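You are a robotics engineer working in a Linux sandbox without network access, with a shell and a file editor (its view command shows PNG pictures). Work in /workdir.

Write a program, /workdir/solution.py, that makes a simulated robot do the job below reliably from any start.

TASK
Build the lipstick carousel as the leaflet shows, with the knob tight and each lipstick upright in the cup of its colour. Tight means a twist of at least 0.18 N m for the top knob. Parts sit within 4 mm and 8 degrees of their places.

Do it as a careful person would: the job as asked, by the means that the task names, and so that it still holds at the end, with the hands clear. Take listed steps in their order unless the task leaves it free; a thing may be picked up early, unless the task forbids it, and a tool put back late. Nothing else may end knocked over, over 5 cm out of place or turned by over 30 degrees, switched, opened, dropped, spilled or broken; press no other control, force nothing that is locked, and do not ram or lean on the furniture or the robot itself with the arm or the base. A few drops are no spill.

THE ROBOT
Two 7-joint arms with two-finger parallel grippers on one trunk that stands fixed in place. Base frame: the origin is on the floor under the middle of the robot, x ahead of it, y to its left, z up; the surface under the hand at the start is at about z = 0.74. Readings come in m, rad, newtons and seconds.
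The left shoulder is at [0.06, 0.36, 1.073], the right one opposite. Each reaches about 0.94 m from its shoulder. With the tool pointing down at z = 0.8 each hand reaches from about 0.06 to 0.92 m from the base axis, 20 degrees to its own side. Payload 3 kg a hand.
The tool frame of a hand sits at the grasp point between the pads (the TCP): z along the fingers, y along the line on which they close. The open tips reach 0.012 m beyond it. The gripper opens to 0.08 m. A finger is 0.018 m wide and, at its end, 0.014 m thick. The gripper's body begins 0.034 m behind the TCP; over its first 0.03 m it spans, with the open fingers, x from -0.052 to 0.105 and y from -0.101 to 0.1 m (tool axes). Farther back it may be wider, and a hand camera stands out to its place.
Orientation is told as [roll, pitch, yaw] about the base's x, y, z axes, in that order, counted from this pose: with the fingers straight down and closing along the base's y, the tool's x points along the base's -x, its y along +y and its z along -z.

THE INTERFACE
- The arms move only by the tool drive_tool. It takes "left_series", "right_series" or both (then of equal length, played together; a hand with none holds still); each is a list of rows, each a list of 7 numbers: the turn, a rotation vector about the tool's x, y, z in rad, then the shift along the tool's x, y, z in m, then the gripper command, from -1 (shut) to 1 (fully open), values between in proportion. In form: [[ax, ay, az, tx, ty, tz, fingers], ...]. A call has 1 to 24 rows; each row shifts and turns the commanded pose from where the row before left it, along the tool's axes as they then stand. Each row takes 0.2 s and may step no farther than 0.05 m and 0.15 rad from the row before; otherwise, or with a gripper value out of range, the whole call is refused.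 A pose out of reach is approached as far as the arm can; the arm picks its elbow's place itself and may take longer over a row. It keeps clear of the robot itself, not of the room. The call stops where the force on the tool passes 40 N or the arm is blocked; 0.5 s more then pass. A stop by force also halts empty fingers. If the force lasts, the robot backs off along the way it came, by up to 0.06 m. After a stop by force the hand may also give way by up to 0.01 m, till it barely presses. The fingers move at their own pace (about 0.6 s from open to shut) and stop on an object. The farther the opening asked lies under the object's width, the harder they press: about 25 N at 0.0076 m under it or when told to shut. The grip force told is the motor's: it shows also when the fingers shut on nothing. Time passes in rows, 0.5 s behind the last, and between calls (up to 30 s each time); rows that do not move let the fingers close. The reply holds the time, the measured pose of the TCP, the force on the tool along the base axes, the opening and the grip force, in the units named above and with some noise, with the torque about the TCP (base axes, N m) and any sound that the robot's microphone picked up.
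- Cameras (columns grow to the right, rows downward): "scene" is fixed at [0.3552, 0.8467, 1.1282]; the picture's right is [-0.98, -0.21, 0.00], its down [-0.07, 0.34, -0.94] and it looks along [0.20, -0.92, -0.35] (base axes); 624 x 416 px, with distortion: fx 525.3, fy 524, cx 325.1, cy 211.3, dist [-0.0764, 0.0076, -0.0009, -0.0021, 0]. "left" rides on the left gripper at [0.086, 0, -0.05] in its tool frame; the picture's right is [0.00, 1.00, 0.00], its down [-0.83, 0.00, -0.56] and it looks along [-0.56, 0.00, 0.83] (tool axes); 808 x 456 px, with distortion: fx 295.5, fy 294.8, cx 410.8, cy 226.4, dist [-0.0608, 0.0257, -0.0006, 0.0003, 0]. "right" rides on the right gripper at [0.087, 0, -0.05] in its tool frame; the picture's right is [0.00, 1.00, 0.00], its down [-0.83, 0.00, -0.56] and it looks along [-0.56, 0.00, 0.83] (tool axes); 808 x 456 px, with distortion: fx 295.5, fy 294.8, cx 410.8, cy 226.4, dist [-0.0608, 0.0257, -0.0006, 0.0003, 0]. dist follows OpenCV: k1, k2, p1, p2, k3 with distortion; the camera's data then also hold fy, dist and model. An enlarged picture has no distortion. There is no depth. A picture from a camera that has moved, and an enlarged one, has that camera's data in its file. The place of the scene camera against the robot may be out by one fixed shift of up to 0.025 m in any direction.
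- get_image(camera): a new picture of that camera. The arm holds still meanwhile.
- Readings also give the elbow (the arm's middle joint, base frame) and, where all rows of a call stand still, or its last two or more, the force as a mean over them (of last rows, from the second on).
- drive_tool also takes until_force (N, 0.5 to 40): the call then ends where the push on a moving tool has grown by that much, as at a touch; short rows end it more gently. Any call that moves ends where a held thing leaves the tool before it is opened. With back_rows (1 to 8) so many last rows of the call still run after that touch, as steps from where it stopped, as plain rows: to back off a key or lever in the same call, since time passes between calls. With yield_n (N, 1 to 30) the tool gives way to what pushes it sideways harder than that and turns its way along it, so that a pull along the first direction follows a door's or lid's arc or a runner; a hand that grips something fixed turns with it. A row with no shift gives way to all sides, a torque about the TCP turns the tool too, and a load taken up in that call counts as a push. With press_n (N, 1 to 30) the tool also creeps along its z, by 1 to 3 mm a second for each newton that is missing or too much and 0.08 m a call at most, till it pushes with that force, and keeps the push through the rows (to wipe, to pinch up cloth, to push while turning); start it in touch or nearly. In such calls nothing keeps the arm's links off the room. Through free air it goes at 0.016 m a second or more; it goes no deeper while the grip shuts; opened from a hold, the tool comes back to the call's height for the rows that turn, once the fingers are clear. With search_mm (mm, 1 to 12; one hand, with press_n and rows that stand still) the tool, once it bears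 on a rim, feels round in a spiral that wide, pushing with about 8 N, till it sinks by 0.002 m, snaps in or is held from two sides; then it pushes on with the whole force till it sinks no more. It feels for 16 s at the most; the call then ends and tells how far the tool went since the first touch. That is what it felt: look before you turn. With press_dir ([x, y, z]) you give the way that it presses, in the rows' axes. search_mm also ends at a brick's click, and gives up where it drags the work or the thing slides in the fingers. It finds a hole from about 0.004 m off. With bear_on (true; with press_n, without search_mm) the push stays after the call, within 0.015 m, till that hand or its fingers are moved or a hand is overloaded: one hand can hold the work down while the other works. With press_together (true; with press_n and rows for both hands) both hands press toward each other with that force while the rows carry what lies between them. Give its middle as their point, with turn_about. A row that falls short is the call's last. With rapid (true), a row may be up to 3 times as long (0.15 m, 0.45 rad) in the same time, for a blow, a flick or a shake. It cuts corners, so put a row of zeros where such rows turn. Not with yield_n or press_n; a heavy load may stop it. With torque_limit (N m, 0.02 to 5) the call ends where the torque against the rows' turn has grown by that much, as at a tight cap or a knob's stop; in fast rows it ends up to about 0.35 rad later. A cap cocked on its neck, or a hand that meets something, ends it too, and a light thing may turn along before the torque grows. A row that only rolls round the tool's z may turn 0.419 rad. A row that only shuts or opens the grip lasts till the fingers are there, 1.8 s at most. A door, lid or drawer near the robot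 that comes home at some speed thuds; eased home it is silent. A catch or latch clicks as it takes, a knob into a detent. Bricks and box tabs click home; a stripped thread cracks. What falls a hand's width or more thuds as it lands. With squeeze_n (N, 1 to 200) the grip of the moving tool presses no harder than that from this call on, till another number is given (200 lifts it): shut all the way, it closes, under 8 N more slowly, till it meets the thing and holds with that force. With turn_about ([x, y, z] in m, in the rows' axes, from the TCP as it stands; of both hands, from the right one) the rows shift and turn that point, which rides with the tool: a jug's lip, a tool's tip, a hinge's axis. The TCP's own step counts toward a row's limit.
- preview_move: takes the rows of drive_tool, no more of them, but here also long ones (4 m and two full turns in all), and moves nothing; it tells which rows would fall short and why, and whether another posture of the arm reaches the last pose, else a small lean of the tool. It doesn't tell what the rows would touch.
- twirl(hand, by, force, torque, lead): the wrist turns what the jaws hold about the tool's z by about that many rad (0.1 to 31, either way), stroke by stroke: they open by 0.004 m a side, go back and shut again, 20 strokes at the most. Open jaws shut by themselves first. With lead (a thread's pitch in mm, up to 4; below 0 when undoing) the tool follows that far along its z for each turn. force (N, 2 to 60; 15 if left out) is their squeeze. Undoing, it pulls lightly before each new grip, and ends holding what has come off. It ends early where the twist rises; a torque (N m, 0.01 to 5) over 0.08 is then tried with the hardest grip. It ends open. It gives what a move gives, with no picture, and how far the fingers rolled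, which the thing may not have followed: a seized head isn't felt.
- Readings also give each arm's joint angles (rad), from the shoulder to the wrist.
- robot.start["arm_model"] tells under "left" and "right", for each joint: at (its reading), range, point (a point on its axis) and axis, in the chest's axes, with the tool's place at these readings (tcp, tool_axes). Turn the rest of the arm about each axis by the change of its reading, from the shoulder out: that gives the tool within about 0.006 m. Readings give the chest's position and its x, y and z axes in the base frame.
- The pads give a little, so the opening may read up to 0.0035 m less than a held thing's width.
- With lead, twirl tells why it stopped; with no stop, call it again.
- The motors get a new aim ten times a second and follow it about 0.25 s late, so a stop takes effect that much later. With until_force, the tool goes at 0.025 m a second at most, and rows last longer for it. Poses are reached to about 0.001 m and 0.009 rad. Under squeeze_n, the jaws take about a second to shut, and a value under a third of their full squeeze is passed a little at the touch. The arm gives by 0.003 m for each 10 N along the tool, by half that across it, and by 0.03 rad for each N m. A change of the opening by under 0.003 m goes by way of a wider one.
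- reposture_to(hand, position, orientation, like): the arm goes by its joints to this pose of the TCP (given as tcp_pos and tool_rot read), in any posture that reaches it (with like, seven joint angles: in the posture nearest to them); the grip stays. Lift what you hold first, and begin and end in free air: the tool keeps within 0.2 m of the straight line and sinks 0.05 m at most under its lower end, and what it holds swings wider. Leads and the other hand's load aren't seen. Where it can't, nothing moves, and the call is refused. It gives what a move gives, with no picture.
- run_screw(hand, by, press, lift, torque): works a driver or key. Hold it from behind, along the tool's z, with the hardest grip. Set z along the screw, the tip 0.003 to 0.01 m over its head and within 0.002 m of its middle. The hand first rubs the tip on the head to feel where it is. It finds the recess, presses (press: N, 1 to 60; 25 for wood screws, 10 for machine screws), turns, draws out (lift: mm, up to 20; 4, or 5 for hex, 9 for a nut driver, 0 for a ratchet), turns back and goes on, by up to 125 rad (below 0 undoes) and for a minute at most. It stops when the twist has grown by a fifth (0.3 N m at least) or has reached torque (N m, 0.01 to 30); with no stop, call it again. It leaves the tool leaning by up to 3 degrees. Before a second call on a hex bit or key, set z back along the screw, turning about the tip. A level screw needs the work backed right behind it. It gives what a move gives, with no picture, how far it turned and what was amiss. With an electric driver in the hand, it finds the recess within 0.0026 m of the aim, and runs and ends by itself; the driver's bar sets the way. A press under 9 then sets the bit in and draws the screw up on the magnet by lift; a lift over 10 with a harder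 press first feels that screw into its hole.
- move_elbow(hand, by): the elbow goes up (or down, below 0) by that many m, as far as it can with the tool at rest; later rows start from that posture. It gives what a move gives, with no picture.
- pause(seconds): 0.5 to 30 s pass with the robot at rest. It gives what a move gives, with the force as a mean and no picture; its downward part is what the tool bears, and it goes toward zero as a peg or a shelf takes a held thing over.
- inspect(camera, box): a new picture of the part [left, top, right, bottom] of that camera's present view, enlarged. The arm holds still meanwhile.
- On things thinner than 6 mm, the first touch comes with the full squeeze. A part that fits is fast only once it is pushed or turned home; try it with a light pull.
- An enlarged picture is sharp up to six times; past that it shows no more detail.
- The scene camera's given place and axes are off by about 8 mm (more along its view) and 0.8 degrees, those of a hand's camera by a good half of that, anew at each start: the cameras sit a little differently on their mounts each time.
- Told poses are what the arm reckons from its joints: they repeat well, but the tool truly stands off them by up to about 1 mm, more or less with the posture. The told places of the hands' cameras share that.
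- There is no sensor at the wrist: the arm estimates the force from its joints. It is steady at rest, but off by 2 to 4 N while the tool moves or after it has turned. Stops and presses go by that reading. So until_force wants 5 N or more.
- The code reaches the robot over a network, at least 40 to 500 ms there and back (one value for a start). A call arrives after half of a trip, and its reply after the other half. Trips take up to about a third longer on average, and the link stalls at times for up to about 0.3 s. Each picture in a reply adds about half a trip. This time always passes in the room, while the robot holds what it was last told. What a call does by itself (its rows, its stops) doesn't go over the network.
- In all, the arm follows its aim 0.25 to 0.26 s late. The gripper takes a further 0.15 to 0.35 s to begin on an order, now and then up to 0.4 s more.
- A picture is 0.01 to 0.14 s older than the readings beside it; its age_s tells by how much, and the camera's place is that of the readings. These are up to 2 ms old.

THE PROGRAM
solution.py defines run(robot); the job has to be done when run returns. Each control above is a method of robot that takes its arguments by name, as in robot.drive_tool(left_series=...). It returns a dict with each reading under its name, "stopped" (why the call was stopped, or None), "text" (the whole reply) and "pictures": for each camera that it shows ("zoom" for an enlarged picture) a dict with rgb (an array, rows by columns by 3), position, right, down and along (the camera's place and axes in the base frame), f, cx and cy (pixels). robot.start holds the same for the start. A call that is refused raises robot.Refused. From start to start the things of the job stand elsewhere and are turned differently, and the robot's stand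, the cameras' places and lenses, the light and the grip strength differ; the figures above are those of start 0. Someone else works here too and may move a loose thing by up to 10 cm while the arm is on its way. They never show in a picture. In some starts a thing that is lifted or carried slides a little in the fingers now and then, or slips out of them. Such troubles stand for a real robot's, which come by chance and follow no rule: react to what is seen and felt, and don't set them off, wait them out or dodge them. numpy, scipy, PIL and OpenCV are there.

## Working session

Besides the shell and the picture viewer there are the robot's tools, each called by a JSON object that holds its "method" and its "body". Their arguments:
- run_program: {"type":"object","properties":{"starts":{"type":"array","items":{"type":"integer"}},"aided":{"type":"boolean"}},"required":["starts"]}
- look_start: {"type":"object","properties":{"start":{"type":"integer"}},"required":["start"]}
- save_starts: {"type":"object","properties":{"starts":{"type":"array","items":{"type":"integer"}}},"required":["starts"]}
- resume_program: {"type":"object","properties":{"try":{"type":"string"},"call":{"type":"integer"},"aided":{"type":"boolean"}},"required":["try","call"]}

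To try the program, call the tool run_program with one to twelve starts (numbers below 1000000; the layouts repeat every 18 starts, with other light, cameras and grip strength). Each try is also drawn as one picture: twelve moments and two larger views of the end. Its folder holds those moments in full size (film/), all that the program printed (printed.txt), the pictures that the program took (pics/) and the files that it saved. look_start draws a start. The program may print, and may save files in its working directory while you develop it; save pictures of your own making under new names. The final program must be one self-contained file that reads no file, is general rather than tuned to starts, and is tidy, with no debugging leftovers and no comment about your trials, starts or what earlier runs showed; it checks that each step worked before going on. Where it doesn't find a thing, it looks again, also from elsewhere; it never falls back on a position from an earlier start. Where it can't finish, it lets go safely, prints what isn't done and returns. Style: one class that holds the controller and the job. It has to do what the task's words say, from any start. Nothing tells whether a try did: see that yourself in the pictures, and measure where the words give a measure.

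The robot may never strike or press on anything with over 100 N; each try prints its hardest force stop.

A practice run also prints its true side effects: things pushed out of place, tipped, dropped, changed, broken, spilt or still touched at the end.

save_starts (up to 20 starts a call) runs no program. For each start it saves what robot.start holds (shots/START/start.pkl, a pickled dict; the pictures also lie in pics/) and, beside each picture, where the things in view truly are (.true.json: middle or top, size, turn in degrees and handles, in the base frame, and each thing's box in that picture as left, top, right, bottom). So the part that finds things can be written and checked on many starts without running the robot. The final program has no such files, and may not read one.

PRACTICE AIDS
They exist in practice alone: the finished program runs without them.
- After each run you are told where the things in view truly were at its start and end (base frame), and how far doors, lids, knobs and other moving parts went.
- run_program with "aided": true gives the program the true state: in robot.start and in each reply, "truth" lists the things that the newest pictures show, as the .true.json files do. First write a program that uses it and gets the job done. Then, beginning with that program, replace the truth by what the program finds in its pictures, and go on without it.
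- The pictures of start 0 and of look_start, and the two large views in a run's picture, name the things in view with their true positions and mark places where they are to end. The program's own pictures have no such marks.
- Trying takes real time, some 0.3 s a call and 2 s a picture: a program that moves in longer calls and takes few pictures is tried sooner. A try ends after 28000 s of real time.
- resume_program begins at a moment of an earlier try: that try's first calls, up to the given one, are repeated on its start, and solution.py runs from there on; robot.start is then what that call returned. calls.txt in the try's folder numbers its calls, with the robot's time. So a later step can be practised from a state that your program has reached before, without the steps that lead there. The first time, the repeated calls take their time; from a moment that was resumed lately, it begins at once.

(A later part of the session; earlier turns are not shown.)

```bash
cd /workdir && wc -l src/*.py && cat src/00_head.py src/35_plan.py
```

```text
   85 src/00_head.py
  173 src/10_shapes.py
  292 src/20_vision.py
  152 src/30_search.py
  159 src/35_plan.py
  743 src/40_job.py
 1604 total
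"""Builds the lipstick carousel of the leaflet with two arms and their hand cameras.

Every part has a simple model (tubes, boxes and their edges). The models are fitted to the
pictures to find the parts, to calibrate the cameras, to see how a part sits in the fingers
and to check that it has reached its place. Poses are 4 x 4 matrices in the base frame.
"""
from contextlib import suppress
from functools import cache
from heapq import heappop, heappush
from itertools import chain, islice, pairwise, product
from types import SimpleNamespace as Record

import cv2
import numpy as np
from numpy.linalg import inv, norm
from scipy.linalg import block_diag
from scipy.optimize import linear_sum_assignment
from scipy.spatial.transform import Rotation

MM = 0.001
TURN = 2 * np.pi
TABLE, TRAY, TRAY_RIM = 0.74, 0.745, 0.749
WORK_AREA = np.array([(0.18, 1.04), (-0.66, 0.66)])
UP = np.array([0.0, 0.0, 1.0])
DOWN = np.diag([-1.0, 1.0, -1.0, 1.0])  # the tool with its fingers straight down
SHADES = ("red", "orange", "beige", "pink", "purple", "brown")  # the cups, anticlockwise


# ---------------------------------------------------------------------------- geometry

def pose(position=(0, 0, 0), turn=(0, 0, 0)):
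    frame = np.eye(4)
    frame[:3, :3] = cv2.Rodrigues(np.array(turn, float))[0]
    frame[:3, 3] = position
    return frame


def spin(angle):
    return pose(turn=angle * UP)


def raised(frame, height):
    return pose(height * UP) @ frame


def carried(frame, points):
    return np.asarray(points) @ frame[:3, :3].T + frame[:3, 3]


def turn_of(frame):
    return Rotation.from_matrix(frame[:3, :3]).as_rotvec()


def yaw_of(frame):
    return np.arctan2(frame[1, 0], frame[0, 0])


def lean_of(frame):
    return np.arccos(np.clip(frame[2, 2], -1, 1))


def is_lying(thing):
    return lean_of(thing.pose) > TURN / 8


def wrapped(angle, period=TURN):
    return (angle + period / 2) % period - period / 2


def nudged(frame, step):
    """The frame shifted by step[:3] and turned about its origin by step[3:], in base axes."""
    result = pose(turn=step[3:]) @ frame
    result[:3, 3] = frame[:3, 3] + step[:3]
    return result


def among(thing, things):
    return any(thing is other for other in things)


def spaced(low, high, pitch, least=1):
    count = max(least, int(round((high - low) / pitch)))
    return low + (np.arange(count) + 0.5) * (high - low) / count


# ---------------------------------------------------------------------------- planning

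CHART = np.array([(0.0, 1.25), (-0.85, 0.85)])
FOLDED, STRETCHED = 0.19, 0.715  # how near and how far the wrist gets from the shoulder
TWIST = 2.78  # of the last joint, either way from the middle of its range

# Where a part is gripped: how far off its middle, the fingertips' height on it, its width (mm).
GRIPS = {"bearing": (0, 1.5, 39.6), "large turntable": (0, 29, 30), "divider": (20, 23.5, 4),
         "lying divider": (0, 18, 62), "sleeve": (0, 6, 23.6), "small turntable": (0, 26.5, 24),
         "washer": (0, 1.5, 29.6), "knob": (0, 2, 26),
         **{shade + " lipstick": (0, 55, 18.5) for shade in SHADES}}


def grip_on(thing):
    sizes = GRIPS.get("lying " * bool(is_lying(thing)) + thing.name, GRIPS[thing.name])
    return Record(**dict(zip(("offset", "tips", "width"), np.multiply(sizes, MM))))


def cells(points):
    limits = np.round(np.ptp(CHART, axis=1) / MM)
    return tuple(((points[:, :2] - CHART[:, 0]) / MM + 0.5).clip(0, limits).astype(int).T)


def relief(things, wide=False):
    """Map of the heights of the table and the things, which are a little or much widened."""
    heights = np.full(np.add(cells(CHART.T[1:]), 1).ravel(), TABLE - MM, np.float32)
    for thing in things:
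        points = carried(thing.pose, thing.shape.cloud)
        np.maximum.at(heights, cells(points), points[:, 2])
    brush = np.ones((41, 41)) if wide else cv2.getStructuringElement(cv2.MORPH_ELLIPSE, (5, 5))
    return cv2.dilate(heights, np.uint8(brush))


def wrist_frame(arm, position, axis):
    """The frame with this origin and z axis whose x axis points back along the forearm."""
    across = np.cross(axis, arm.shoulder - position)
    axes = np.c_[np.cross(across, axis), across, axis]
    return np.vstack([np.c_[axes / norm(axes, axis=0), position], (0, 0, 0, 1)])


def posture(arm, tool):
    """How far an arm is stretched and its last joint twisted for a pose of the tool."""
    frame = wrist_frame(arm, tool[:3, 3], tool[:3, 2])
    return (norm(carried(frame, (0.088, 0, -0.208)) - arm.shoulder),
            wrapped(yaw_of(inv(frame) @ tool) - arm.side * TURN / 8))


def between(arm, start, goal, share):
    """A pose on the way from start to goal, turned the way round that the wrist allows."""
    blend = (1 - share) * start + share * goal
    twist = (1 - share) * posture(arm, start)[1] + share * posture(arm, goal)[1]
    return wrist_frame(arm, blend[:3, 3], blend[:3, 2]) @ spin(twist + arm.side * TURN / 8)


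def intrusion(heights, arm, tool, opening, margin=0, load=()):
    """How deep a hand, its wrist and its load reach into a relief; below 0 where they are clear."""
    points = np.vstack([
        carried(tool, np.vstack([gripper(round(opening / MM), margin).cloud, *load])),
        carried(wrist_frame(arm, tool[:3, 3], tool[:3, 2]), wrist(arm.side, margin))])
    return (heights[cells(points)] - points[:, 2]).max()


def strain(arm, tool):
    """Cost of a pose for an arm, infinite where it is out of reach."""
    stretch, twist = posture(arm, tool)
    if not FOLDED + 0.03 < stretch < STRETCHED or abs(twist) > TWIST or tool[2, 2] > -0.55:
        return np.inf
    return (80 * max(stretch - 0.69, 0.245 - stretch, 0)
            + 0.1 * abs(twist) + 3 * max(abs(twist) - 2.4, 0))


def crowding(heights, arm, tool, opening):
    """Cost of a pose by how near the hand comes to things, infinite where it meets one."""
    for margin, cost in ((12, 0), (6, 0.4), (3, 1.2), (0, 3)):
        if intrusion(heights, arm, tool, opening, margin) <= 0:
            return cost
    return np.inf


def clutter_cost(clutter, tool, opening):
    """Cost of fingertips that come down near the table where the pictures show a rim or a peg."""
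    tips = carried(tool, [(x, side * (opening / 2 + y), 0.012) for side in (-1, 1)
                          for x in spaced(-0.014, 0.014, GRID) for y in spaced(0.002, 0.02, GRID)])
    edges = sample(clutter, (tips[:, :2] - WORK_AREA[:, 0]) / GRID)
    return 14 * np.mean(edges ** 2) * (tips[:, 2].min() < TABLE + 0.014)


def repeat_cost(thing, tool):
    """Cost of a pose that is like those in which the hand has failed with a thing."""
    cosines = [(tool * failed).sum(0) for failed in thing.failures
               if norm((tool - failed)[:2, 3]) < 0.03]
    return sum(max(x, 0) ** 8 + 2 * y ** 8 for x, y, *_ in cosines)


def holds(thing, grip):
    """Yields the poses that the tool may have on a thing, each with a cost."""
    yaws, fall = np.radians(range(0, 360, 180 if grip.offset else 5)), 0
    if is_lying(thing):
        yaws, fall = [np.arctan2(-thing.pose[2, 1], -thing.pose[2, 0])], TURN / 4
    tilts = np.radians([0, 6, -6, 12, -12, 20, -20, 28, 35, 40, 45, 50, 55])
    for x, yaw, tilt in product({grip.offset, -grip.offset}, yaws, tilts):
        for short in {0, 0.01 * np.sin(tilt) * (tilt - fall > 0.4 and thing.shape.height > 0.02)}:
            hold = pose((x, 0, 0), yaw * UP) @ pose((short, 0, 0), (0, tilt - fall, 0)) @ DOWN
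            yield 5 * abs(tilt) + 100 * short, raised(hold, grip.tips - lowest_tip(hold))


def lowest_tip(tool):
    return carried(tool, [(-0.009, 0, 0.012), (0.009, 0, 0.012)])[:, 2].min()


def is_squat(thing):
    return thing.shape.height < 0.03


def approaches(thing, grip):
    """Costs and openings with which the fingers may come down, and how the tool stands off:
    a squat part in a tight corner can be swept in by one finger as they shut.
    """
    sweeps = [(3 + abs(share), 0.08, pose((0, share * (0.037 - grip.width / 2), 0)))
              for share in (-1, -0.5, 0.5, 1) if is_squat(thing)]
    return [(0, grip.width + 0.014, np.eye(4)), (0.5, grip.width + 0.008, np.eye(4)), *sweeps]


def release_opening(grip):
    return grip.width + 0.007


def fall_height(heights, arm, tool, grip):
    """How far above its seat a thing has to be let go for the hand to keep clear."""
    opening = release_opening(grip)
    return max(intrusion(heights, arm, tool, opening) > 0 and
               intrusion(heights, arm, tool, opening, 3), 0)


def cheapest(options):
    """Each option yields its costs one by one and returns a plan; only the leading one is
    worked on. The result's cost is infinite where no option is possible.
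    """
    queue = [(0, number, option) for number, option in enumerate(options)]
    while queue[0][0] < np.inf:
        cost, number, option = heappop(queue)
        try:
            heappush(queue, (cost + next(option), number, option))
        except StopIteration as end:
            return Record(cost=cost, **end.value)
    return Record(cost=np.inf)


def free_spot(thing, others, bare):
    """A bare spot on the table, with room for a hand and in easy reach."""
    spots = np.array(list(product(*(spaced(*limits, 0.01) for limits in WORK_AREA))))
    heights = relief([other for other in others if other is not thing]) - TABLE
    room = [cv2.distanceTransform(np.uint8(heights < level), cv2.DIST_L2, 3)[cells(spots)] / need
            for level, need in ((0, 70), (0.04, 130), (0.1, 220))]
    room.append(sample(cv2.distanceTransform(np.uint8(bare), cv2.DIST_L2, 3),
                       (spots - WORK_AREA[:, 0]) / GRID)[:, 0] * GRID / 0.05)
    handy = (0.55, np.copysign(0.3, thing.pose[1, 3]))
    merit = np.min(room, axis=0).clip(max=1) - 0.6 * norm(spots - handy, axis=1)
    return pose((*spots[np.argmax(merit)], TABLE))
```

```bash
cd /workdir && sed -n 1,420p src/40_job.py
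```

```text
def within_reach(arm, tool):
    """The pose, shifted to or from the shoulder where the arm could not stretch or fold so far."""
    inward, stretch = (arm.shoulder - tool[:3, 3]) * (1, 1, 0), posture(arm, tool)[0]
    return pose(inward / norm(inward) * (stretch - np.clip(stretch, FOLDED, STRETCHED))) @ tool


def rows_for(path, opening):
    steps = [inv(before) @ after for before, after in pairwise(path)]
    fingers = np.clip(opening / 0.04 - 1, -1, 1)
    return np.round([[*turn_of(step), *step[:3, 3], fingers] for step in steps], 6).tolist()


def leg(arm, start, goal, pace):
    """Poses for the rows of a straight move that begins and ends gently."""
    marks = [between(arm, start, goal, share) for share in np.linspace(0, 1, 13)]
    steps = [inv(before) @ after for before, after in pairwise(marks)]
    rows = 12 * max(max(norm(step[:3, 3]) / pace, norm(turn_of(step)) / 0.14) for step in steps)
    speeds = [0.5, *[1] * int(np.ceil(rows - 1.2)), 0.55, 0.15]
    return [between(arm, start, goal, share) for share in np.cumsum(speeds) / sum(speeds)]


def viewpoint(spot, distance, yaw, slant):
    """The tool's pose from which its camera looks at a spot, slanted from the vertical."""
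    camera = pose(spot, yaw * UP) @ pose(turn=(0, -slant, 0)) @ DOWN @ spin(TURN / 4)
    return camera @ pose(-distance * UP) @ inv(CAMERA_MOUNT)


# ------------------------------------------------------------------------------ the job

# The left hand's first views, mirrored for the right one: x, y, distance, yaw, slant.
SURVEY = [(0.74, 0.36, 0.38, 0, 0.45), (0.6, 0.27, 0.42, -1.5, 0.6), (0.72, 0, 0.44, -0.4, 0.7),
          (0.48, 0.02, 0.36, -0.2, 0.35), (0.58, 0.22, 0.4, 1.2, 0.5), (0.46, 0.36, 0.36, 0, 0.3)]
NOOKS = [(0.86, 0.38), (0.86, -0.38), (0.7, 0), (0.52, 0.38), (0.52, -0.38), (0.4, 0)]
CALIBRATION = [0.004, 0.004, 0.008, 0.008, 0.008, 0.008, MM, MM, MM]
BRISK, GENTLE = 0.045, 0.003  # m for each row
STROKE = 1.9  # rad that the hand turns the knob, either side of the wrist's middle
PITCH, KNOB_HOME, KNOB_OPENING = 1.25 * MM, 154.4 * MM, 46 * MM
TIGHT = 0.18  # N m


def is_tight(twists):
    """Readings of the twist scatter, so those that only just suffice need more repeats."""
    return sum(twist >= TIGHT for twist in twists) >= (2 if max(twists) >= TIGHT + 0.07 else 4)


class CarouselBuilder:
    """Controls both arms and builds the carousel. A step that fails raises RuntimeError."""

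    def __init__(self, robot):
        self.robot, self.readings = robot, robot.start
        self.arms = [self.new_arm("left", 1), self.new_arm("right", -1)]
        self.things = [Record(name=name, shape=MODELS[name], pose=None, failures=[])
                       for name in [*MODELS, "bearing", *["divider"] * 3]]
        self.leaflet, self.base, self.large, self.small = self.named("leaflet", "base", "turntable")
        self.places = self.list_places()
        self.clutter = self.bare = None  # maps of the table's edges and of its free surface
        self.step = None  # the transfer that is under way
        self.last_seen = []  # spots where things were lost from sight
        self.twists = [0]  # what the knob has taken in each gentle stroke

    def new_arm(self, name, side):
        picture = self.robot.start["pictures"][name]
        arm = Record(name=name, side=side, shoulder=np.array([0.06, 0.36 * side, 1.073]),
                     lens=lens_of(picture), frame=np.array(picture["rgb"].shape[1::-1]),
                     mount_error=np.eye(4), shift=np.zeros(3), bias=np.zeros(6), opening=0.08,
                     rest=pose((0.35, 0.52 * side, 1.06)) @ DOWN, load=None, hold=None)
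        self.match_readings(arm, picture)
        return arm

    def list_places(self):
        """The leaflet's steps. Seats are a part's possible poses on its carrier; it goes in by
        depth, and may be let go and slide the last stretch where the post keeps the hand off.
        """
        def place(name, carrier, seat, turns, depth, slide=0):
            return Record(name=name, carrier=carrier, depth=depth * MM, slide=slide * MM,
                          seats=[seat @ spin(k * TURN / turns) for k in range(turns)], thing=None)

        def on_post(name, height, turns=72):
            return place(name, self.base, raised(spin(TURN / 8), height * MM), turns,
                         164 - height, max(130 - height, 0))

        return [on_post("bearing", 16.8), on_post("large turntable", 25.8, 4),
                *(place("divider", self.large, spin(k * TURN / 4) @ pose((0.047, 0, 0.004)), 2, 42)
                  for k in range(4)),
                on_post("sleeve", 71.8), on_post("bearing", 93.8),
                on_post("small turntable", 102.8, 4), on_post("washer", 146.4),
                on_post("knob", 161),
                *(place(shade + " lipstick", self.small, pose(cup_place(shade) * MM), 72, 20)
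                  for shade in SHADES)]

    def named(self, *words):
        return [thing for thing in self.things if thing.name.endswith(words)]

    def standing(self):
        """The things whose poses are known, other than those in the hands."""
        return [thing for thing in self.things if thing.pose is not None
                and not among(thing, [arm.load for arm in self.arms])]

    def missing(self):
        return [thing.name for thing in self.things if thing.pose is None]

    def loose(self):
        """The parts that have not been put on the carousel."""
        return [thing for thing in self.named(*GRIPS)
                if not among(thing, [place.thing for place in self.places])]

    def loose_near(self, thing, radius):
        """The loose parts within a radius of a thing, the nearest first."""
        def distance(other):
            return norm((other.pose - thing.pose)[:2, 3])

        return sorted((other for other in self.loose() if distance(other) < radius), key=distance)

    def free_places(self, name):
        return [place for place in self.places if place.name == name and place.thing is None]

    def decks(self):
        """The base and the turntables that are on it."""
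        return [deck for deck in (self.base, self.large, self.small)
                if not among(deck, self.loose())]

    def other(self, arm):
        return self.arms[arm is self.arms[0]]

    # Moving the arms

    def tool(self, arm):
        told = pose(self.readings[arm.name + "_tcp_pos"],
                    Rotation.from_euler("xyz", self.readings[arm.name + "_tool_rot"]).as_rotvec())
        return pose(arm.shift) @ nudged(told @ DOWN, arm.bias)

    def match_readings(self, arm, picture):
        """Makes the readings of the tool's pose agree with the place told for its camera."""
        LOG('bias', arm.name, (told_camera(picture) @ inv(CAMERA_MOUNT) - pose(-arm.shift) @ self.tool(arm))[:3, 3] * 1000, turn_of(told_camera(picture) @ inv(CAMERA_MOUNT) @ inv(self.tool(arm))) * 1000)  #dev
        arm.bias = np.zeros(6)
        read, told = self.tool(arm), pose(arm.shift) @ told_camera(picture) @ inv(CAMERA_MOUNT)
        arm.bias = np.r_[(told - read)[:3, 3], turn_of(told @ inv(read))]

    def width(self, arm):
        return self.readings[arm.name + "_grip_width"]

    def drive(self, arm, path, **options):
        """Takes the tool through a pose for each row; returns why it was stopped, if it was."""
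        rows = rows_for([self.tool(arm), *path], arm.opening)
        for first in range(0, len(rows), 24):
            self.readings = self.robot.drive_tool(**{arm.name + "_series": rows[first:first + 24]},
                                                  **options)
            if arm.load is not None:
                self.check_load(arm)
            short = norm((path[:first + 24][-1] - self.tool(arm))[:3, 3]) > 0.03
            if short or self.readings["stopped"]:
                return self.readings["stopped"] or "it falls short of its pose"
        return ""

    def centre_load(self, arm):
        """Shut fingers have their load midway between them."""
        held = inv(self.tool(arm)) @ arm.load.pose
        held[1, 3] -= carried(held, self.step.grip.tips * UP)[1]
        arm.hold, arm.load.pose = inv(held), self.tool(arm) @ held

    def check_load(self, arm, excess=2 * MM):
        thing = arm.load
        thing.pose = self.tool(arm) @ inv(arm.hold)
        width = self.step.grip.width
        if not max(width - 4.5 * MM, 0.4 * MM) < self.width(arm) < width + excess:
            arm.load = None
            self.set_fingers(arm, self.width(arm) + 0.01)
            raise RuntimeError(f"the {thing.name} does not sit in the fingers")

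    def set_fingers(self, arm, opening):
        arm.opening = opening
        self.drive(arm, [self.tool(arm)] * 2)

    def glide(self, arm, *corners, pace=BRISK):
        """Moves through free air, straight from one pose to the next."""
        corners = [within_reach(arm, corner) for corner in corners]
        path = [within_reach(arm, frame) for start, goal in pairwise([self.tool(arm), *corners])
                if norm(goal - start) > 1e-4 for frame in leg(arm, start, goal, pace)]
        stopped = self.drive(arm, path + [corners[-1]])
        if stopped:
            raise RuntimeError(f"the {arm.name} arm was stopped: {stopped}")

    def settle(self, arm, goal, tolerance=1.2 * MM):
        """Moves to a pose near by and works off what the joints' friction leaves undone."""
        for _ in range(4):
            self.glide(arm, goal, pace=0.02)
            error = inv(goal) @ self.tool(arm)
            LOG('  settle', error[:3, 3] * 1000, turn_of(error) * 1000)  #dev
            if max(norm(error[:3, 3] * (1, 1, 0.3)), norm(turn_of(error)) / 15) < tolerance:
                return
        if norm(error[:3, 3]) > 3 * MM:
            raise RuntimeError(f"the {arm.name} arm does not reach its pose")

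    def lower(self, arm, goal):
        """Goes down until the tool touches; returns how far it stays above the goal."""
        self.drive(arm, leg(arm, self.tool(arm), goal, GENTLE), until_force=7)
        LOG('  lower', (self.tool(arm) - goal)[:3, 3] * 1000, self.readings['stopped'], self.readings[arm.name + '_force'])  #dev
        return (self.tool(arm) - goal)[2, 3]

    def raise_elbow(self, arm):
        """Brings the elbow back up where turns of the wrist have swung it aside."""
        across = wrist_frame(arm, self.tool(arm)[:3, 3], -UP)[:3, 1]
        if abs((self.readings[arm.name + "_elbow"] - arm.shoulder) @ across) > 0.12:
            LOG('  elbow', self.readings[arm.name + "_elbow"], self.readings[arm.name + '_joint angles'])  #dev
            self.readings = self.robot.move_elbow(hand=arm.name, by=0.15)
            LOG('  elbow', self.readings[arm.name + "_elbow"], self.readings[arm.name + '_joint angles'])  #dev

    def travel(self, arm, goal, stay_high=False):
        """Moves over everything that stands on the table, and then down to a pose."""
        self.raise_elbow(arm)
        start, goal, other = self.tool(arm), within_reach(arm, goal), self.other(arm)
        way = [between(arm, start, goal, share) for share in np.linspace(0, 1, 25)]
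        if min(norm((frame - self.tool(other))[:2, 3]) for frame in way[12:]) < 0.29:
            farther = max(other.side * (goal - other.rest)[1, 3] + 0.29, 0)
            self.glide(other, pose((0, other.side * farther, 0)) @ other.rest)
        heights = relief(self.standing(), wide=True).clip(TABLE + 0.075)
        load = [] if arm.load is None else [carried(inv(arm.hold), arm.load.shape.cloud)]
        top = 0.025 + max(frame[2, 3] + intrusion(heights, arm, frame, self.width(arm), load=load)
                          for frame in way)
        corners = [raised(frame, max(top - frame[2, 3], 0)) for frame in (start, goal)]
        self.glide(arm, *corners, *[goal] * (not stay_high))

    def stand_by(self, arm):
        """Brings a hand to where it is clear of the work and its camera sees the carousel."""
        spot = self.base.pose[:3, 3] * (1, 1, 0) + (max(0.4 - self.base.pose[0, 3], 0), 0, 1.03)
        goal = pose(spot, -arm.side * TURN / 4 * UP) @ pose((-0.38, 0, 0), (0, -0.26, 0)) @ DOWN
        if norm((goal - self.tool(arm))[:3, 3]) > 0.02:
            arm.opening = 0.08
            self.travel(arm, goal, stay_high=True)

    # Looking

    def look(self, arm, spot=None, radius=None):
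        """A new view from a hand's camera, enlarged to a radius about a spot if one is given."""
        if spot is None:
            picture = self.robot.get_image(camera=arm.name)["pictures"][arm.name]
        else:
            ray = arm.lens @ carried(inv(self.tool(arm) @ CAMERA_MOUNT @ arm.mount_error), spot)
            half = arm.frame * np.clip(radius * arm.lens[1, 1] / ray[2] / arm.frame[1], 1 / 12, 0.5)
            middle = np.clip(ray[:2] / ray[2], half, arm.frame - half)
            limits = [round(limit) for limit in (*(middle - half), *(middle + half))]
            picture = self.robot.inspect(camera=arm.name, box=limits)["pictures"]["zoom"]
        self.match_readings(arm, picture)
        screens = [Record(shape=gripper(round(self.width(hand) / MM)), pose=self.tool(hand))
                   for hand in self.arms]
        screens += [Record(shape=hand.load.shape, pose=hand.load.pose)
                    for hand in self.arms if hand.load is not None]
        return TAG(make_view(picture, arm, screens), picture)  #dev
        return make_view(picture, arm, screens)

    def survey(self):
        """Looks over the table, calibrates the cameras on the large parts and finds the rest."""
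        views = []
        for arm in self.arms:
            other = self.other(arm)
            self.glide(other, other.rest)
            for x, y, distance, yaw, slant in SURVEY:
                spot = x, y * arm.side, TABLE
                self.glide(arm, viewpoint(spot, distance, yaw * arm.side, slant))
                views.append(self.look(arm))
            arm.table_tone = table_tone(views[-len(SURVEY):])
        search(self.named("base", "turntable"), views, [], spread=0.015, least=0.05)
        self.calibrate(views, 0.015)
        for thing in self.things:
            thing.pose = None
        search([self.leaflet], views, [], spread=0.05, least=0.3)
        self.search_missing(views, WORK_AREA, fallen=False)
        if self.leaflet.pose is None or self.base.pose is None:
            raise RuntimeError("the leaflet or the base is not to be seen")
        self.calibrate(views, 0.004)
        evidence = evidence_maps(views, self.standing(), WORK_AREA)
        self.clutter = abs(evidence(TABLE + 0.006, None))
        self.bare = evidence(TABLE, list(COLOURS).index("table")) - self.clutter > 0.35
        for thing in self.things:  #dev
            SHOW('survey', thing, views, self)  #dev
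        LOG('arms', [(a.mount_error[:3, 3] * 1000, turn_of(a.mount_error) * 1000, a.shift * 1000) for a in self.arms])  #dev

    def calibrate(self, views, spread):
        if self.base.pose is not None:
            self.base.pose[2, 3] = TABLE
        groups = [([thing], table_slack(thing, rise=(0.3 if thing is self.base else 3) * MM))
                  for thing in self.standing()]
        fit(groups, views, self.standing(), spread, [(arm, CALIBRATION) for arm in self.arms])

    def search_missing(self, views, area, fallen):
        SNAP('search_missing', self, views, area)  #dev
        for words in (("base", "turntable"), ("divider", "lipstick"),
                      ("bearing", "sleeve", "washer", "knob")):
            missing = [thing for thing in self.named(*words) if thing.pose is None]
            if missing:
                search(missing, views, self.standing(), area, fallen=fallen)

    def look_around(self, spot):
        """Views of a spot from three sides, and the area that they cover."""
        arm, views = self.arms[int(spot[1] < 0)], []
        arm.opening = 0.08
        for yaw in np.arctan2(spot[1] - arm.shoulder[1], spot[0]) + np.array([-0.9, 0, 0.9]):
            self.travel(arm, viewpoint(spot, 0.35, yaw, 0.6), stay_high=True)
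            views.append(self.look(arm))
        return views, np.add.outer(spot[:2], (-0.22, 0.22))

    def lose(self, thing):
        if thing.pose is not None:
            self.last_seen.append(thing.pose[:2, 3])
        thing.pose = None

    def find_missing(self):
        """Looks where things were last seen, and then all over, until every one is found."""
        nooks = list(NOOKS)
        for _ in range(2 * len(NOOKS)):
            if not self.missing() or not self.last_seen + nooks:
                break
            views, area = self.look_around((*(self.last_seen or nooks).pop(0), TABLE))
            for thing in self.loose():
                if thing.pose is not None:
                    seen = match(thing, views, self.standing())
                    if seen.shown > 1 and seen.score < 0.15:
                        SHOW('gone', thing, views, self)  #dev
                        self.lose(thing)
            sought = [thing for thing in self.things if thing.pose is None]  #dev
            self.search_missing(views, area, fallen=True)
            for thing in sought:  #dev
                SHOW('found', thing, views, self)  #dev
        self.last_seen = []
        if self.missing():
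            raise RuntimeError("not to be seen: " + ", ".join(self.missing()))

    def find_carousel(self):
        """Finds the carousel anew by its uppermost deck; returns the views of it."""
        top = self.decks()[-1]
        views, area = self.look_around(top.pose[:3, 3])
        found = Record(name=top.name, pose=None)
        search([found], views, [self.leaflet], area, least=0.3, level=top.pose[2, 3])
        if found.pose is not None:
            LOG('carousel moved', (found.pose - top.pose)[:3, 3] * 1000)  #dev
            top.pose = self.nearest_twin(top, found.pose, views)
            self.base.pose[:2, 3] = found.pose[:2, 3]
        self.track(views[0].arm, views)
        return views

    def nearest_twin(self, deck, frame, views):
        """Of the poses in which a deck looks as in this one, that which its parts bear out."""
        seats = [(place.thing.shape, place.seats[0]) for place in self.places
                 if place.carrier is deck and place.thing is not None]

        def merit(twin):
            parts = [Record(shape=shape, pose=twin @ seat) for shape, seat in seats]
            return (sum(is_seen(part, views, [deck]) for part in parts),
                    -abs(yaw_of(inv(deck.pose) @ twin)))

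        angles = np.arange(0, TURN, deck.shape.period or TURN)
        return max((frame @ spin(angle) for angle in angles), key=merit)

    def watch(self, arm, spot):
        """The other hand's view of a spot on the carousel."""
        return self.look(self.other(arm), spot - 0.22 * (spot[2] - TABLE) * UP, 0.095)

    def track(self, arm, views):
        """Follows the carousel, which slides and turns freely, and the hand's load, which may
        have slid and swung in the fingers. The last view's camera may be out by a little.
        """
        SNAP('track', self, arm, views, None)  #dev
        self.base.pose[2, 3] = TABLE
        self.reseat(self.places)
        decks = self.decks()
        groups = [(decks, [1.5 * MM, 1.5 * MM, MM, 0, 0, 0]),
                  *(([deck], [0.3 * MM] * 3 + [0, 0, 0.05]) for deck in decks[1:])]
        views[-1].arm = Record(**vars(views[-1].arm))
        cameras = [(views[-1].arm, [0] * 6 + [1.5 * MM] * 3)]
        fit(groups, views, self.standing(), 0.006, cameras)
        if decks[1:]:
            turn_to_fit(decks[-1], views)
            self.reseat(self.places)
        if arm.load is not None:
            self.centre_load(arm)
            before = arm.load.pose  #dev
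            axes = self.tool(arm)[:3, :3]  #dev
            slack = [0.004, MM, 0.004, 0.01, 0.06, 0.02 * bool(arm.load.shape.period)]
            groups.append(([arm.load], slack_along(self.tool(arm), slack)))
            fit(groups[-1:], views, self.standing(), 0.016)
        fit(groups, views, self.standing(), 0.006, cameras)
        self.reseat([place for place in self.places if place.carrier is not self.base])
        for thing in decks:  #dev
            SHOW('  track', thing, views, self)  #dev
        LOG('  watcher', (views[-1].arm.shift - self.arms[views[-1].arm.side < 0].shift) * 1000)  #dev
        if match(decks[-1], views, self.standing()).score < 0.25:
            raise RuntimeError("the carousel is not where it was")
        if arm.load is not None:
            LOG('  in hand', axes.T @ (arm.load.pose - before)[:3, 3] * 1000, axes.T @ turn_of(arm.load.pose @ inv(before)) * 1000)  #dev
            SHOW('  load', arm.load, views, self)  #dev
            if not is_seen(arm.load, views, self.standing()):
                raise RuntimeError(f"the {arm.load.name} is not seen in the fingers")
            arm.hold = inv(arm.load.pose) @ self.tool(arm)

    def reseat(self, places):
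        """Lets the parts in these places follow their carriers; a turntable keeps its turn."""
        for place in places:
            if place.thing is not None:
                seat = place.carrier.pose @ place.seats[0]
                if place.name.endswith("turntable"):
                    seat = pose(seat[:3, 3], yaw_of(place.thing.pose) * UP)
                place.thing.pose = seat

    def confirm(self, thing, place, seat, views):
        """Notes a thing as being in its place if the views bear that out, and else as lost."""
        last, thing.pose = thing.pose, place.carrier.pose @ seat
        lean = 0.003 if place.carrier is self.base else 0.03
        slack = [MM, MM, 0.003, lean, lean, 0.1 * bool(thing.shape.period)]
        fit([([thing], slack)], views, self.standing(), 0.004)
        error = inv(place.carrier.pose @ seat) @ thing.pose
        LOG('  seat', error[:3, 3] * 1000, turn_of(error) * 1000)  #dev
        SHOW('  seat', thing, views, self)  #dev
        place.thing = thing
        if not (is_seen(thing, views, self.standing()) and norm(error[:3, 3]) < 0.003
                and lean_of(error) < 0.12):
            place.thing, thing.pose = None, last
            self.lose(thing)

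    # Planning
```

```bash
cd /workdir && sed -n '421,$p' src/40_job.py
```

```text
    def plan_transfer(self, thing, places, others):
        """Chooses the arm, the grip, the place and the pose in it for a thing."""
        heights, grip = relief([other for other in others if other is not thing]), grip_on(thing)
        floor = carried(thing.pose, thing.shape.cloud)[:, 2].min() + 1.5 * MM
        if len(thing.failures) % 2 and floor > TRAY - MM and not is_lying(thing):
            floor = max(floor, TRAY_RIM + 0.3 * MM)  # the tray's rim may have been in the way
        setting_costs = {}

        def setting(arm, hold, place, seat):
            tool = place.carrier.pose @ seat @ hold
            # With its camera on its own side, a hand leaves the other hand a second view.
            yield 0.4 * abs(wrapped(yaw_of(tool) - 2.2 * arm.side))
            yield strain(arm, tool) + repeat_cost(thing, tool)
            fall = fall_height(heights, arm, tool, grip)
            yield (np.inf if fall > place.slide else 3 + 5 * fall if fall
                   else crowding(heights, arm, tool, release_opening(grip)))
            return dict(place=place, seat=seat)

        def best_setting(arm, hold):
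            return cheapest(setting(arm, hold, place, seat)
                            for place in places for seat in place.seats)

        def option(arm, hold, opening, off, cost):
            yield cost
            tool = thing.pose @ hold @ off
            tool = raised(tool, max(floor - lowest_tip(tool), 0))
            yield 6 * max(arm.side * (places[0].carrier.pose - tool)[1, 3], 0)
            yield strain(arm, tool) + repeat_cost(thing, tool)
            kind = arm.name, *np.round(hold if thing.shape.period else hold[2], 3).flat
            if kind not in setting_costs:
                setting_costs[kind] = best_setting(arm, hold).cost
            yield setting_costs[kind]
            yield clutter_cost(self.clutter, tool, opening)
            yield crowding(heights, arm, tool, opening)
            best = best_setting(arm, hold)
            yield best.cost - setting_costs[kind]
            return dict(thing=thing, grip=grip, arm=arm, hold=hold, opening=opening,
                        approach=inv(thing.pose) @ tool, place=best.place, seat=best.seat)

        return cheapest(option(arm, hold, opening, off, cost + extra)
                        for arm, (cost, hold), (extra, opening, off)
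                        in product(self.arms, holds(thing, grip), approaches(thing, grip)))

    def plan_aside(self, thing, obstacles=()):
        """A plan that stands a thing on a free spot. A squat one rights itself from a lean; one
        that cannot be stood up as it lies is first laid down another way round.
        """
        others = [*self.standing(), *obstacles]
        place = Record(carrier=Record(pose=free_spot(thing, others, self.bare)), slide=0)
        lean = 0.4 * (is_lying(thing) and is_squat(thing))
        rest = pose(thing.shape.radius * np.sin(lean) * UP, lean * np.cross(thing.pose[2, :3], UP))
        place.seats = [spin(angle) @ rest for angle in spaced(0, TURN, TURN / 72)]
        plan = self.plan_transfer(thing, [place], others)
        if plan.cost == np.inf and is_lying(thing):
            outward = np.copysign(TURN / 4, place.carrier.pose[1, 3])
            place.seats = [spin(outward + yaw) @ lying_pose(thing.name) for yaw in (-0.4, 0, 0.4)]
            plan = self.plan_transfer(thing, [place], others)
        return plan

    def plan_step(self, name):
        """A plan that puts a part of this name in its place, or else clears the way for that."""
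        places = self.free_places(name)[:4 if name == "divider" else 1]
        parts = [thing for thing in self.loose() if thing.name == name]
        direct = (self.plan_transfer(part, places, self.standing())
                  for part in parts if not is_lying(part))
        for plan in chain(direct, map(self.plan_aside, self.loose_near(parts[0], 0.13))):
            if plan.cost < np.inf:
                return plan
        raise RuntimeError(f"there is no way to grip the {name}")

    # The steps

    def pick(self, plan):
        arm, thing, views = plan.arm, plan.thing, []
        arm.opening = plan.opening
        slack = table_slack(thing, 0.003, MM)
        if plan.grip.offset:  # a divider, seen edge-on, shows little of its length and height
            slack = slack_along(thing.pose, [0.4 * MM, 3 * MM, 0.4 * MM, 0.04, 0, 0.1])
        above = (carried(thing.pose, thing.shape.cloud)[:, 2].max() + 0.008
                 - lowest_tip(thing.pose @ plan.approach))
        for move, height in ((self.travel, above + 0.08), (self.settle, above)):
            move(arm, raised(thing.pose @ plan.approach, height))
            views.append(self.look(arm, carried(thing.pose, thing.shape.middle),
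                                   thing.shape.size + 0.012))
            fit([([thing], slack)], views, self.standing(), 0.006)
            SHOW('  pick', thing, views, self)  #dev
            if not is_seen(thing, views[-1:], self.standing()):
                raise RuntimeError(f"the {thing.name} is not where it was")
        plan.origin = thing.pose
        self.settle(arm, raised(thing.pose @ plan.approach, above - 0.004))
        leeway = np.clip(above / 5, 2.5 * MM, 4.5 * MM)
        if self.lower(arm, thing.pose @ plan.approach) > leeway:
            raise RuntimeError(f"the fingers do not get down beside the {thing.name}")
        self.set_fingers(arm, 0)
        LOG('  held', (inv(self.tool(arm)) @ thing.pose)[:3, 3] * 1000, self.width(arm), self.readings[arm.name + '_grip_force'], self.readings[arm.name + '_force'])  #dev
        arm.load = thing
        self.centre_load(arm)
        self.check_load(arm, 1.2 * MM)  # a wider grip has caught a tray's rim as well
        self.glide(arm, raised(self.tool(arm), 0.03), pace=0.01)

    def insert(self, plan):
        """Lines the load up over its place and lowers it as far as the hand can follow."""
        arm, thing, place = plan.arm, plan.thing, plan.place

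        def seated(height=0.0):
            return raised(place.carrier.pose @ plan.seat @ arm.hold, height)

        self.travel(arm, seated(place.depth + 0.018))
        self.stand_by(self.other(arm))
        for attempt in range(7):
            mouth = carried(place.carrier.pose @ plan.seat, place.depth * UP)
            views = [self.look(arm, thing.pose[:3, 3], thing.shape.size + 0.035),
                     self.watch(arm, mouth)]
            self.track(arm, views)
            error = inv(self.tool(arm)) @ seated(place.depth + 0.018)
            LOG('  error', error[:3, 3] * 1000, turn_of(error) * 1000)  #dev
            if norm(error[:3, 3]) < 0.005 and norm(turn_of(error)) < 0.07:
                aside = pose(carried(spin(2.1 * attempt), (MM * (attempt > 1), 0, 0)))
                fall = fall_height(relief(self.standing()), arm, seated(), plan.grip)
                self.settle(arm, aside @ seated(place.depth + 0.003), 0.5 * MM)
                leeway = np.clip(place.depth / 3, 2 * MM, 6 * MM)
                if self.lower(arm, aside @ seated(min(fall, place.slide))) < leeway:
                    return
            self.glide(arm, seated(place.depth + 0.018), pace=0.01)
        raise RuntimeError(f"the {thing.name} does not go into its place")

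    def release(self, arm):
        arm.load = None
        self.set_fingers(arm, release_opening(self.step.grip))

    def set_down(self, arm, goal):
        """Lowers the load on to the table or a tray, with the tool at about this pose."""
        self.travel(arm, raised(goal, 0.03))
        self.settle(arm, raised(goal, 0.025))
        self.lower(arm, raised(goal, -0.003))
        self.release(arm)
        self.glide(arm, raised(self.tool(arm), 0.08), pace=0.025)

    def advance_slots(self, step):
        """Pushes the divider between the open fingers round the post, if the way is clear, to
        bring a free slot to where the hand reaches it and the other hand sees it well.
        """
        arm, post, start = step.arm, pose(self.base.pose[:3, 3]), self.tool(step.arm)
        heights = relief([self.leaflet, *(part for part in self.loose() if part is not step.thing)])
        angles = [wrapped(3 / 8 * TURN * arm.side - yaw_of(self.large.pose @ place.seats[0]))
                  for place in self.free_places("divider") if place is not step.place]
        for angle in sorted(angles, key=abs):
            if not 0.25 < abs(angle) < 2.4:
                return
            swing = [post @ spin(angle * (1 - np.cos(phase)) / 2) @ inv(post) @ start
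                     for phase in np.linspace(0, np.pi, int(4 + 11 * abs(angle)))[1:]]
            LOG('  swing', angle, max(strain(arm, tool) + crowding(heights, arm, tool, 0) for tool in swing))  #dev
            if all(strain(arm, tool) + crowding(heights, arm, tool, 0) < 2.5 for tool in swing):
                self.drive(arm, swing)
                self.large.pose = self.large.pose @ spin(yaw_of(self.tool(arm) @ inv(start)))
                self.reseat(self.places)
                return

    def check_seat(self, step):
        """Lifts the open hand and makes sure that the thing has stayed in its place."""
        arm, thing, place = step.arm, step.thing, step.place
        thing.pose = place.carrier.pose @ step.seat
        self.glide(arm, raised(self.tool(arm), 0.08), pace=0.025)
        middle = carried(thing.pose, thing.shape.middle)
        views = [self.look(arm, middle, thing.shape.size + 0.035), self.watch(arm, middle)]
        self.track(arm, views)
        self.confirm(thing, place, step.seat, views)
        if place.thing is None:
            raise RuntimeError(f"the {thing.name} is not seen in its place")

    def transfer(self, plan):
        LOG('==', plan.thing.name, self.readings['t'], plan.arm.name, round(plan.cost, 1), plan.opening, posture(plan.arm, T := plan.thing.pose @ plan.approach), np.degrees([lean_of(T @ DOWN), np.arcsin(T[2, 1]), yaw_of(T @ DOWN)]), '' if among(plan.place, self.places) else ('ASIDE', plan.place.carrier.pose[:3, 3], lean_of(plan.seat)))  #dev
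        arm, place, self.step = plan.arm, plan.place, plan
        self.stand_by(self.other(arm))
        self.pick(plan)
        if among(place, self.places):
            self.insert(plan)
            self.release(arm)
            if place.name == "divider":
                self.advance_slots(plan)
            self.check_seat(plan)
        else:
            self.set_down(arm, place.carrier.pose @ plan.seat @ plan.hold)
            self.lose(plan.thing)
        self.step = None
        self.find_missing()

    def roll(self, arm, steps, **options):
        start = self.tool(arm)
        return self.drive(arm, [start @ spin(angle) for angle in np.cumsum(steps)], **options)

    def turn_knob(self, arm, steps):
        """One stroke, pressing so that the base does not turn along. Returns its twist: the
        wrist's torque at the end, less what it reads once the fingers are open.
        """
        torque, limit = arm.name + "_wrist_torque", 0.35
        self.set_fingers(arm, 0)
        if abs(self.width(arm) - 2 * MODELS["knob"].radius) > 0.003:
            self.set_fingers(arm, KNOB_OPENING)
            raise RuntimeError("the knob is not between the fingers")
        start = self.readings[torque][2]
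        stopped = self.roll(arm, [0, 0, 0, *steps], press_n=14, torque_limit=limit)
        end = self.readings[torque][2]
        LOG('  stroke', round(posture(arm, self.tool(arm))[1], 2), self.tool(arm)[:3, 3], self.width(arm), self.readings[arm.name + '_force'])  #dev
        self.set_fingers(arm, KNOB_OPENING)
        if "torque" in stopped:
            return max(start + limit - self.readings[torque][2], TIGHT)
        return end - self.readings[torque][2]

    def tighten(self, place):
        """Runs the knob down its thread, then goes on gently until it proves to be tight."""
        def grip(arm):
            axis = carried(self.base.pose, (KNOB_HOME + 0.018) * UP)
            return wrist_frame(arm, axis, -UP) @ spin(arm.side * TURN / 8 - STROKE)

        arm = min(self.arms, key=lambda arm: abs(posture(arm, grip(arm))[0] - 0.5))
        self.step = step = Record(arm=arm, thing=place.thing, place=place,
                                  seat=pose((place.thing.pose - self.base.pose)[2, 3] * UP))
        self.stand_by(self.other(arm))
        arm.opening, firm = KNOB_OPENING, False
        for stroke in range(35):
            if stroke == 0 or firm:  # a firm stroke may shift the base
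                spot = place.thing.pose[:3, 3]
                self.travel(arm, raised(grip(arm), 0.045))
                self.track(arm, [self.look(arm, spot - 0.03 * UP, 0.08), self.watch(arm, spot)])
                self.settle(arm, raised(grip(arm), 0.03))
            self.settle(arm, grip(arm))
            gap = step.seat[2, 3] - KNOB_HOME
            if firm or gap < 0.6 * PITCH:
                self.twists.append(self.turn_knob(arm, [0.06] * 15))
                firm = self.twists[-1] >= TIGHT
            else:  # the reading of a fast stroke is too rough to count
                firm = self.turn_knob(arm, [0.3] * 12) >= TIGHT
            turned = posture(arm, self.tool(arm))[1] + STROKE
            step.seat = raised(step.seat, -min(turned / TURN * PITCH, gap))
            count = int(turned / 0.3) + 3
            self.roll(arm, [-turned / count] * count)
            LOG('  twist', self.twists[-1], firm, self.readings['t'], self.tool(arm)[2, 3], PEEK(self, self.other(arm)) if self.twists[-1] > 0.15 else '')  #dev
            if is_tight(self.twists):
                self.check_seat(step)
                self.step, place.seats = None, [step.seat]
                return
        raise RuntimeError("the knob does not get tight")

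    def clear_corners(self):
        """Sets aside those parts that the turntables would keep the hands from later on."""
        turntables = [Record(shape=MODELS[place.name], pose=self.base.pose @ raised(seat, 0.022))
                      for place in self.places if place.name.endswith("turntable")
                      for seat in place.seats]
        for thing in self.loose_near(self.base, 0.2):
            if not thing.shape.period:
                later = self.plan_aside(thing, turntables).cost
                LOG('corner', thing.name, later)  #dev
                if later > 9 and (plan := self.plan_aside(thing)).cost < later - 2:
                    self.transfer(plan)

    def follow_leaflet(self):
        if len(self.decks()) == 1:
            self.clear_corners()
        for place in self.places:
            for _ in range(6):
                if place.thing is None:
                    self.transfer(self.plan_step(place.name))
            if place.thing is None:
                raise RuntimeError(f"there is no way to put the {place.name} in its place")
            if place.name == "knob" and not is_tight(self.twists):
                self.tighten(place)

    def check_work(self):
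        views = self.find_carousel()
        for place in self.places[-len(SHADES):]:
            self.confirm(place.thing, place, place.seats[0], views)
        if self.loose():
            raise RuntimeError(f"the {self.loose()[0].name} is no longer seen in its cup")

    def free_hands(self):
        for arm in self.arms:
            if arm.load is not None:
                self.set_down(arm, self.step.origin @ arm.hold)
            elif self.tool(arm)[2, 3] < TABLE + 0.2:
                self.glide(arm, raised(self.tool(arm), 0.08), pace=0.025)

    def take_stock(self):
        """After a setback, finds out what has become of the carousel and of the last part."""
        step = self.step
        if step is not None:
            step.thing.failures.append(self.tool(step.arm))
        self.free_hands()
        views, self.step = self.find_carousel(), None
        if step is not None and among(step.place, self.places):
            self.confirm(step.thing, step.place, step.seat, views)
        elif step is not None:
            self.lose(step.thing)

    def build(self):
        setbacks = []
        while len(setbacks) < 20 and all(setbacks.count(setback) < 6 for setback in setbacks):
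            try:
                if self.clutter is None:
                    self.survey()
                else:
                    self.take_stock()
                self.find_missing()
                self.follow_leaflet()
                self.check_work()
                break
            except (RuntimeError, self.robot.Refused) as setback:
                print("Setback:", setback)
                LOG('SETBACK', setback, [(self.width(a), self.tool(a)[:3, 3]) for a in self.arms], self.readings['t'])  #dev
                setbacks.append(str(setback))
        with suppress(RuntimeError, self.robot.Refused):
            self.free_hands()
            for arm in self.arms:
                self.travel(arm, arm.rest)
        undone = [place.name for place in self.places if place.thing is None]
        undone += ["tightening the knob"] * (not is_tight(self.twists))
        print("Not done: " + ", ".join(undone) if undone else
              f"The carousel is built; the knob took a twist of {max(self.twists):.2f} N m.")


def run(robot):
    robot = RECORD(robot)  #dev
    CarouselBuilder(robot).build()
```

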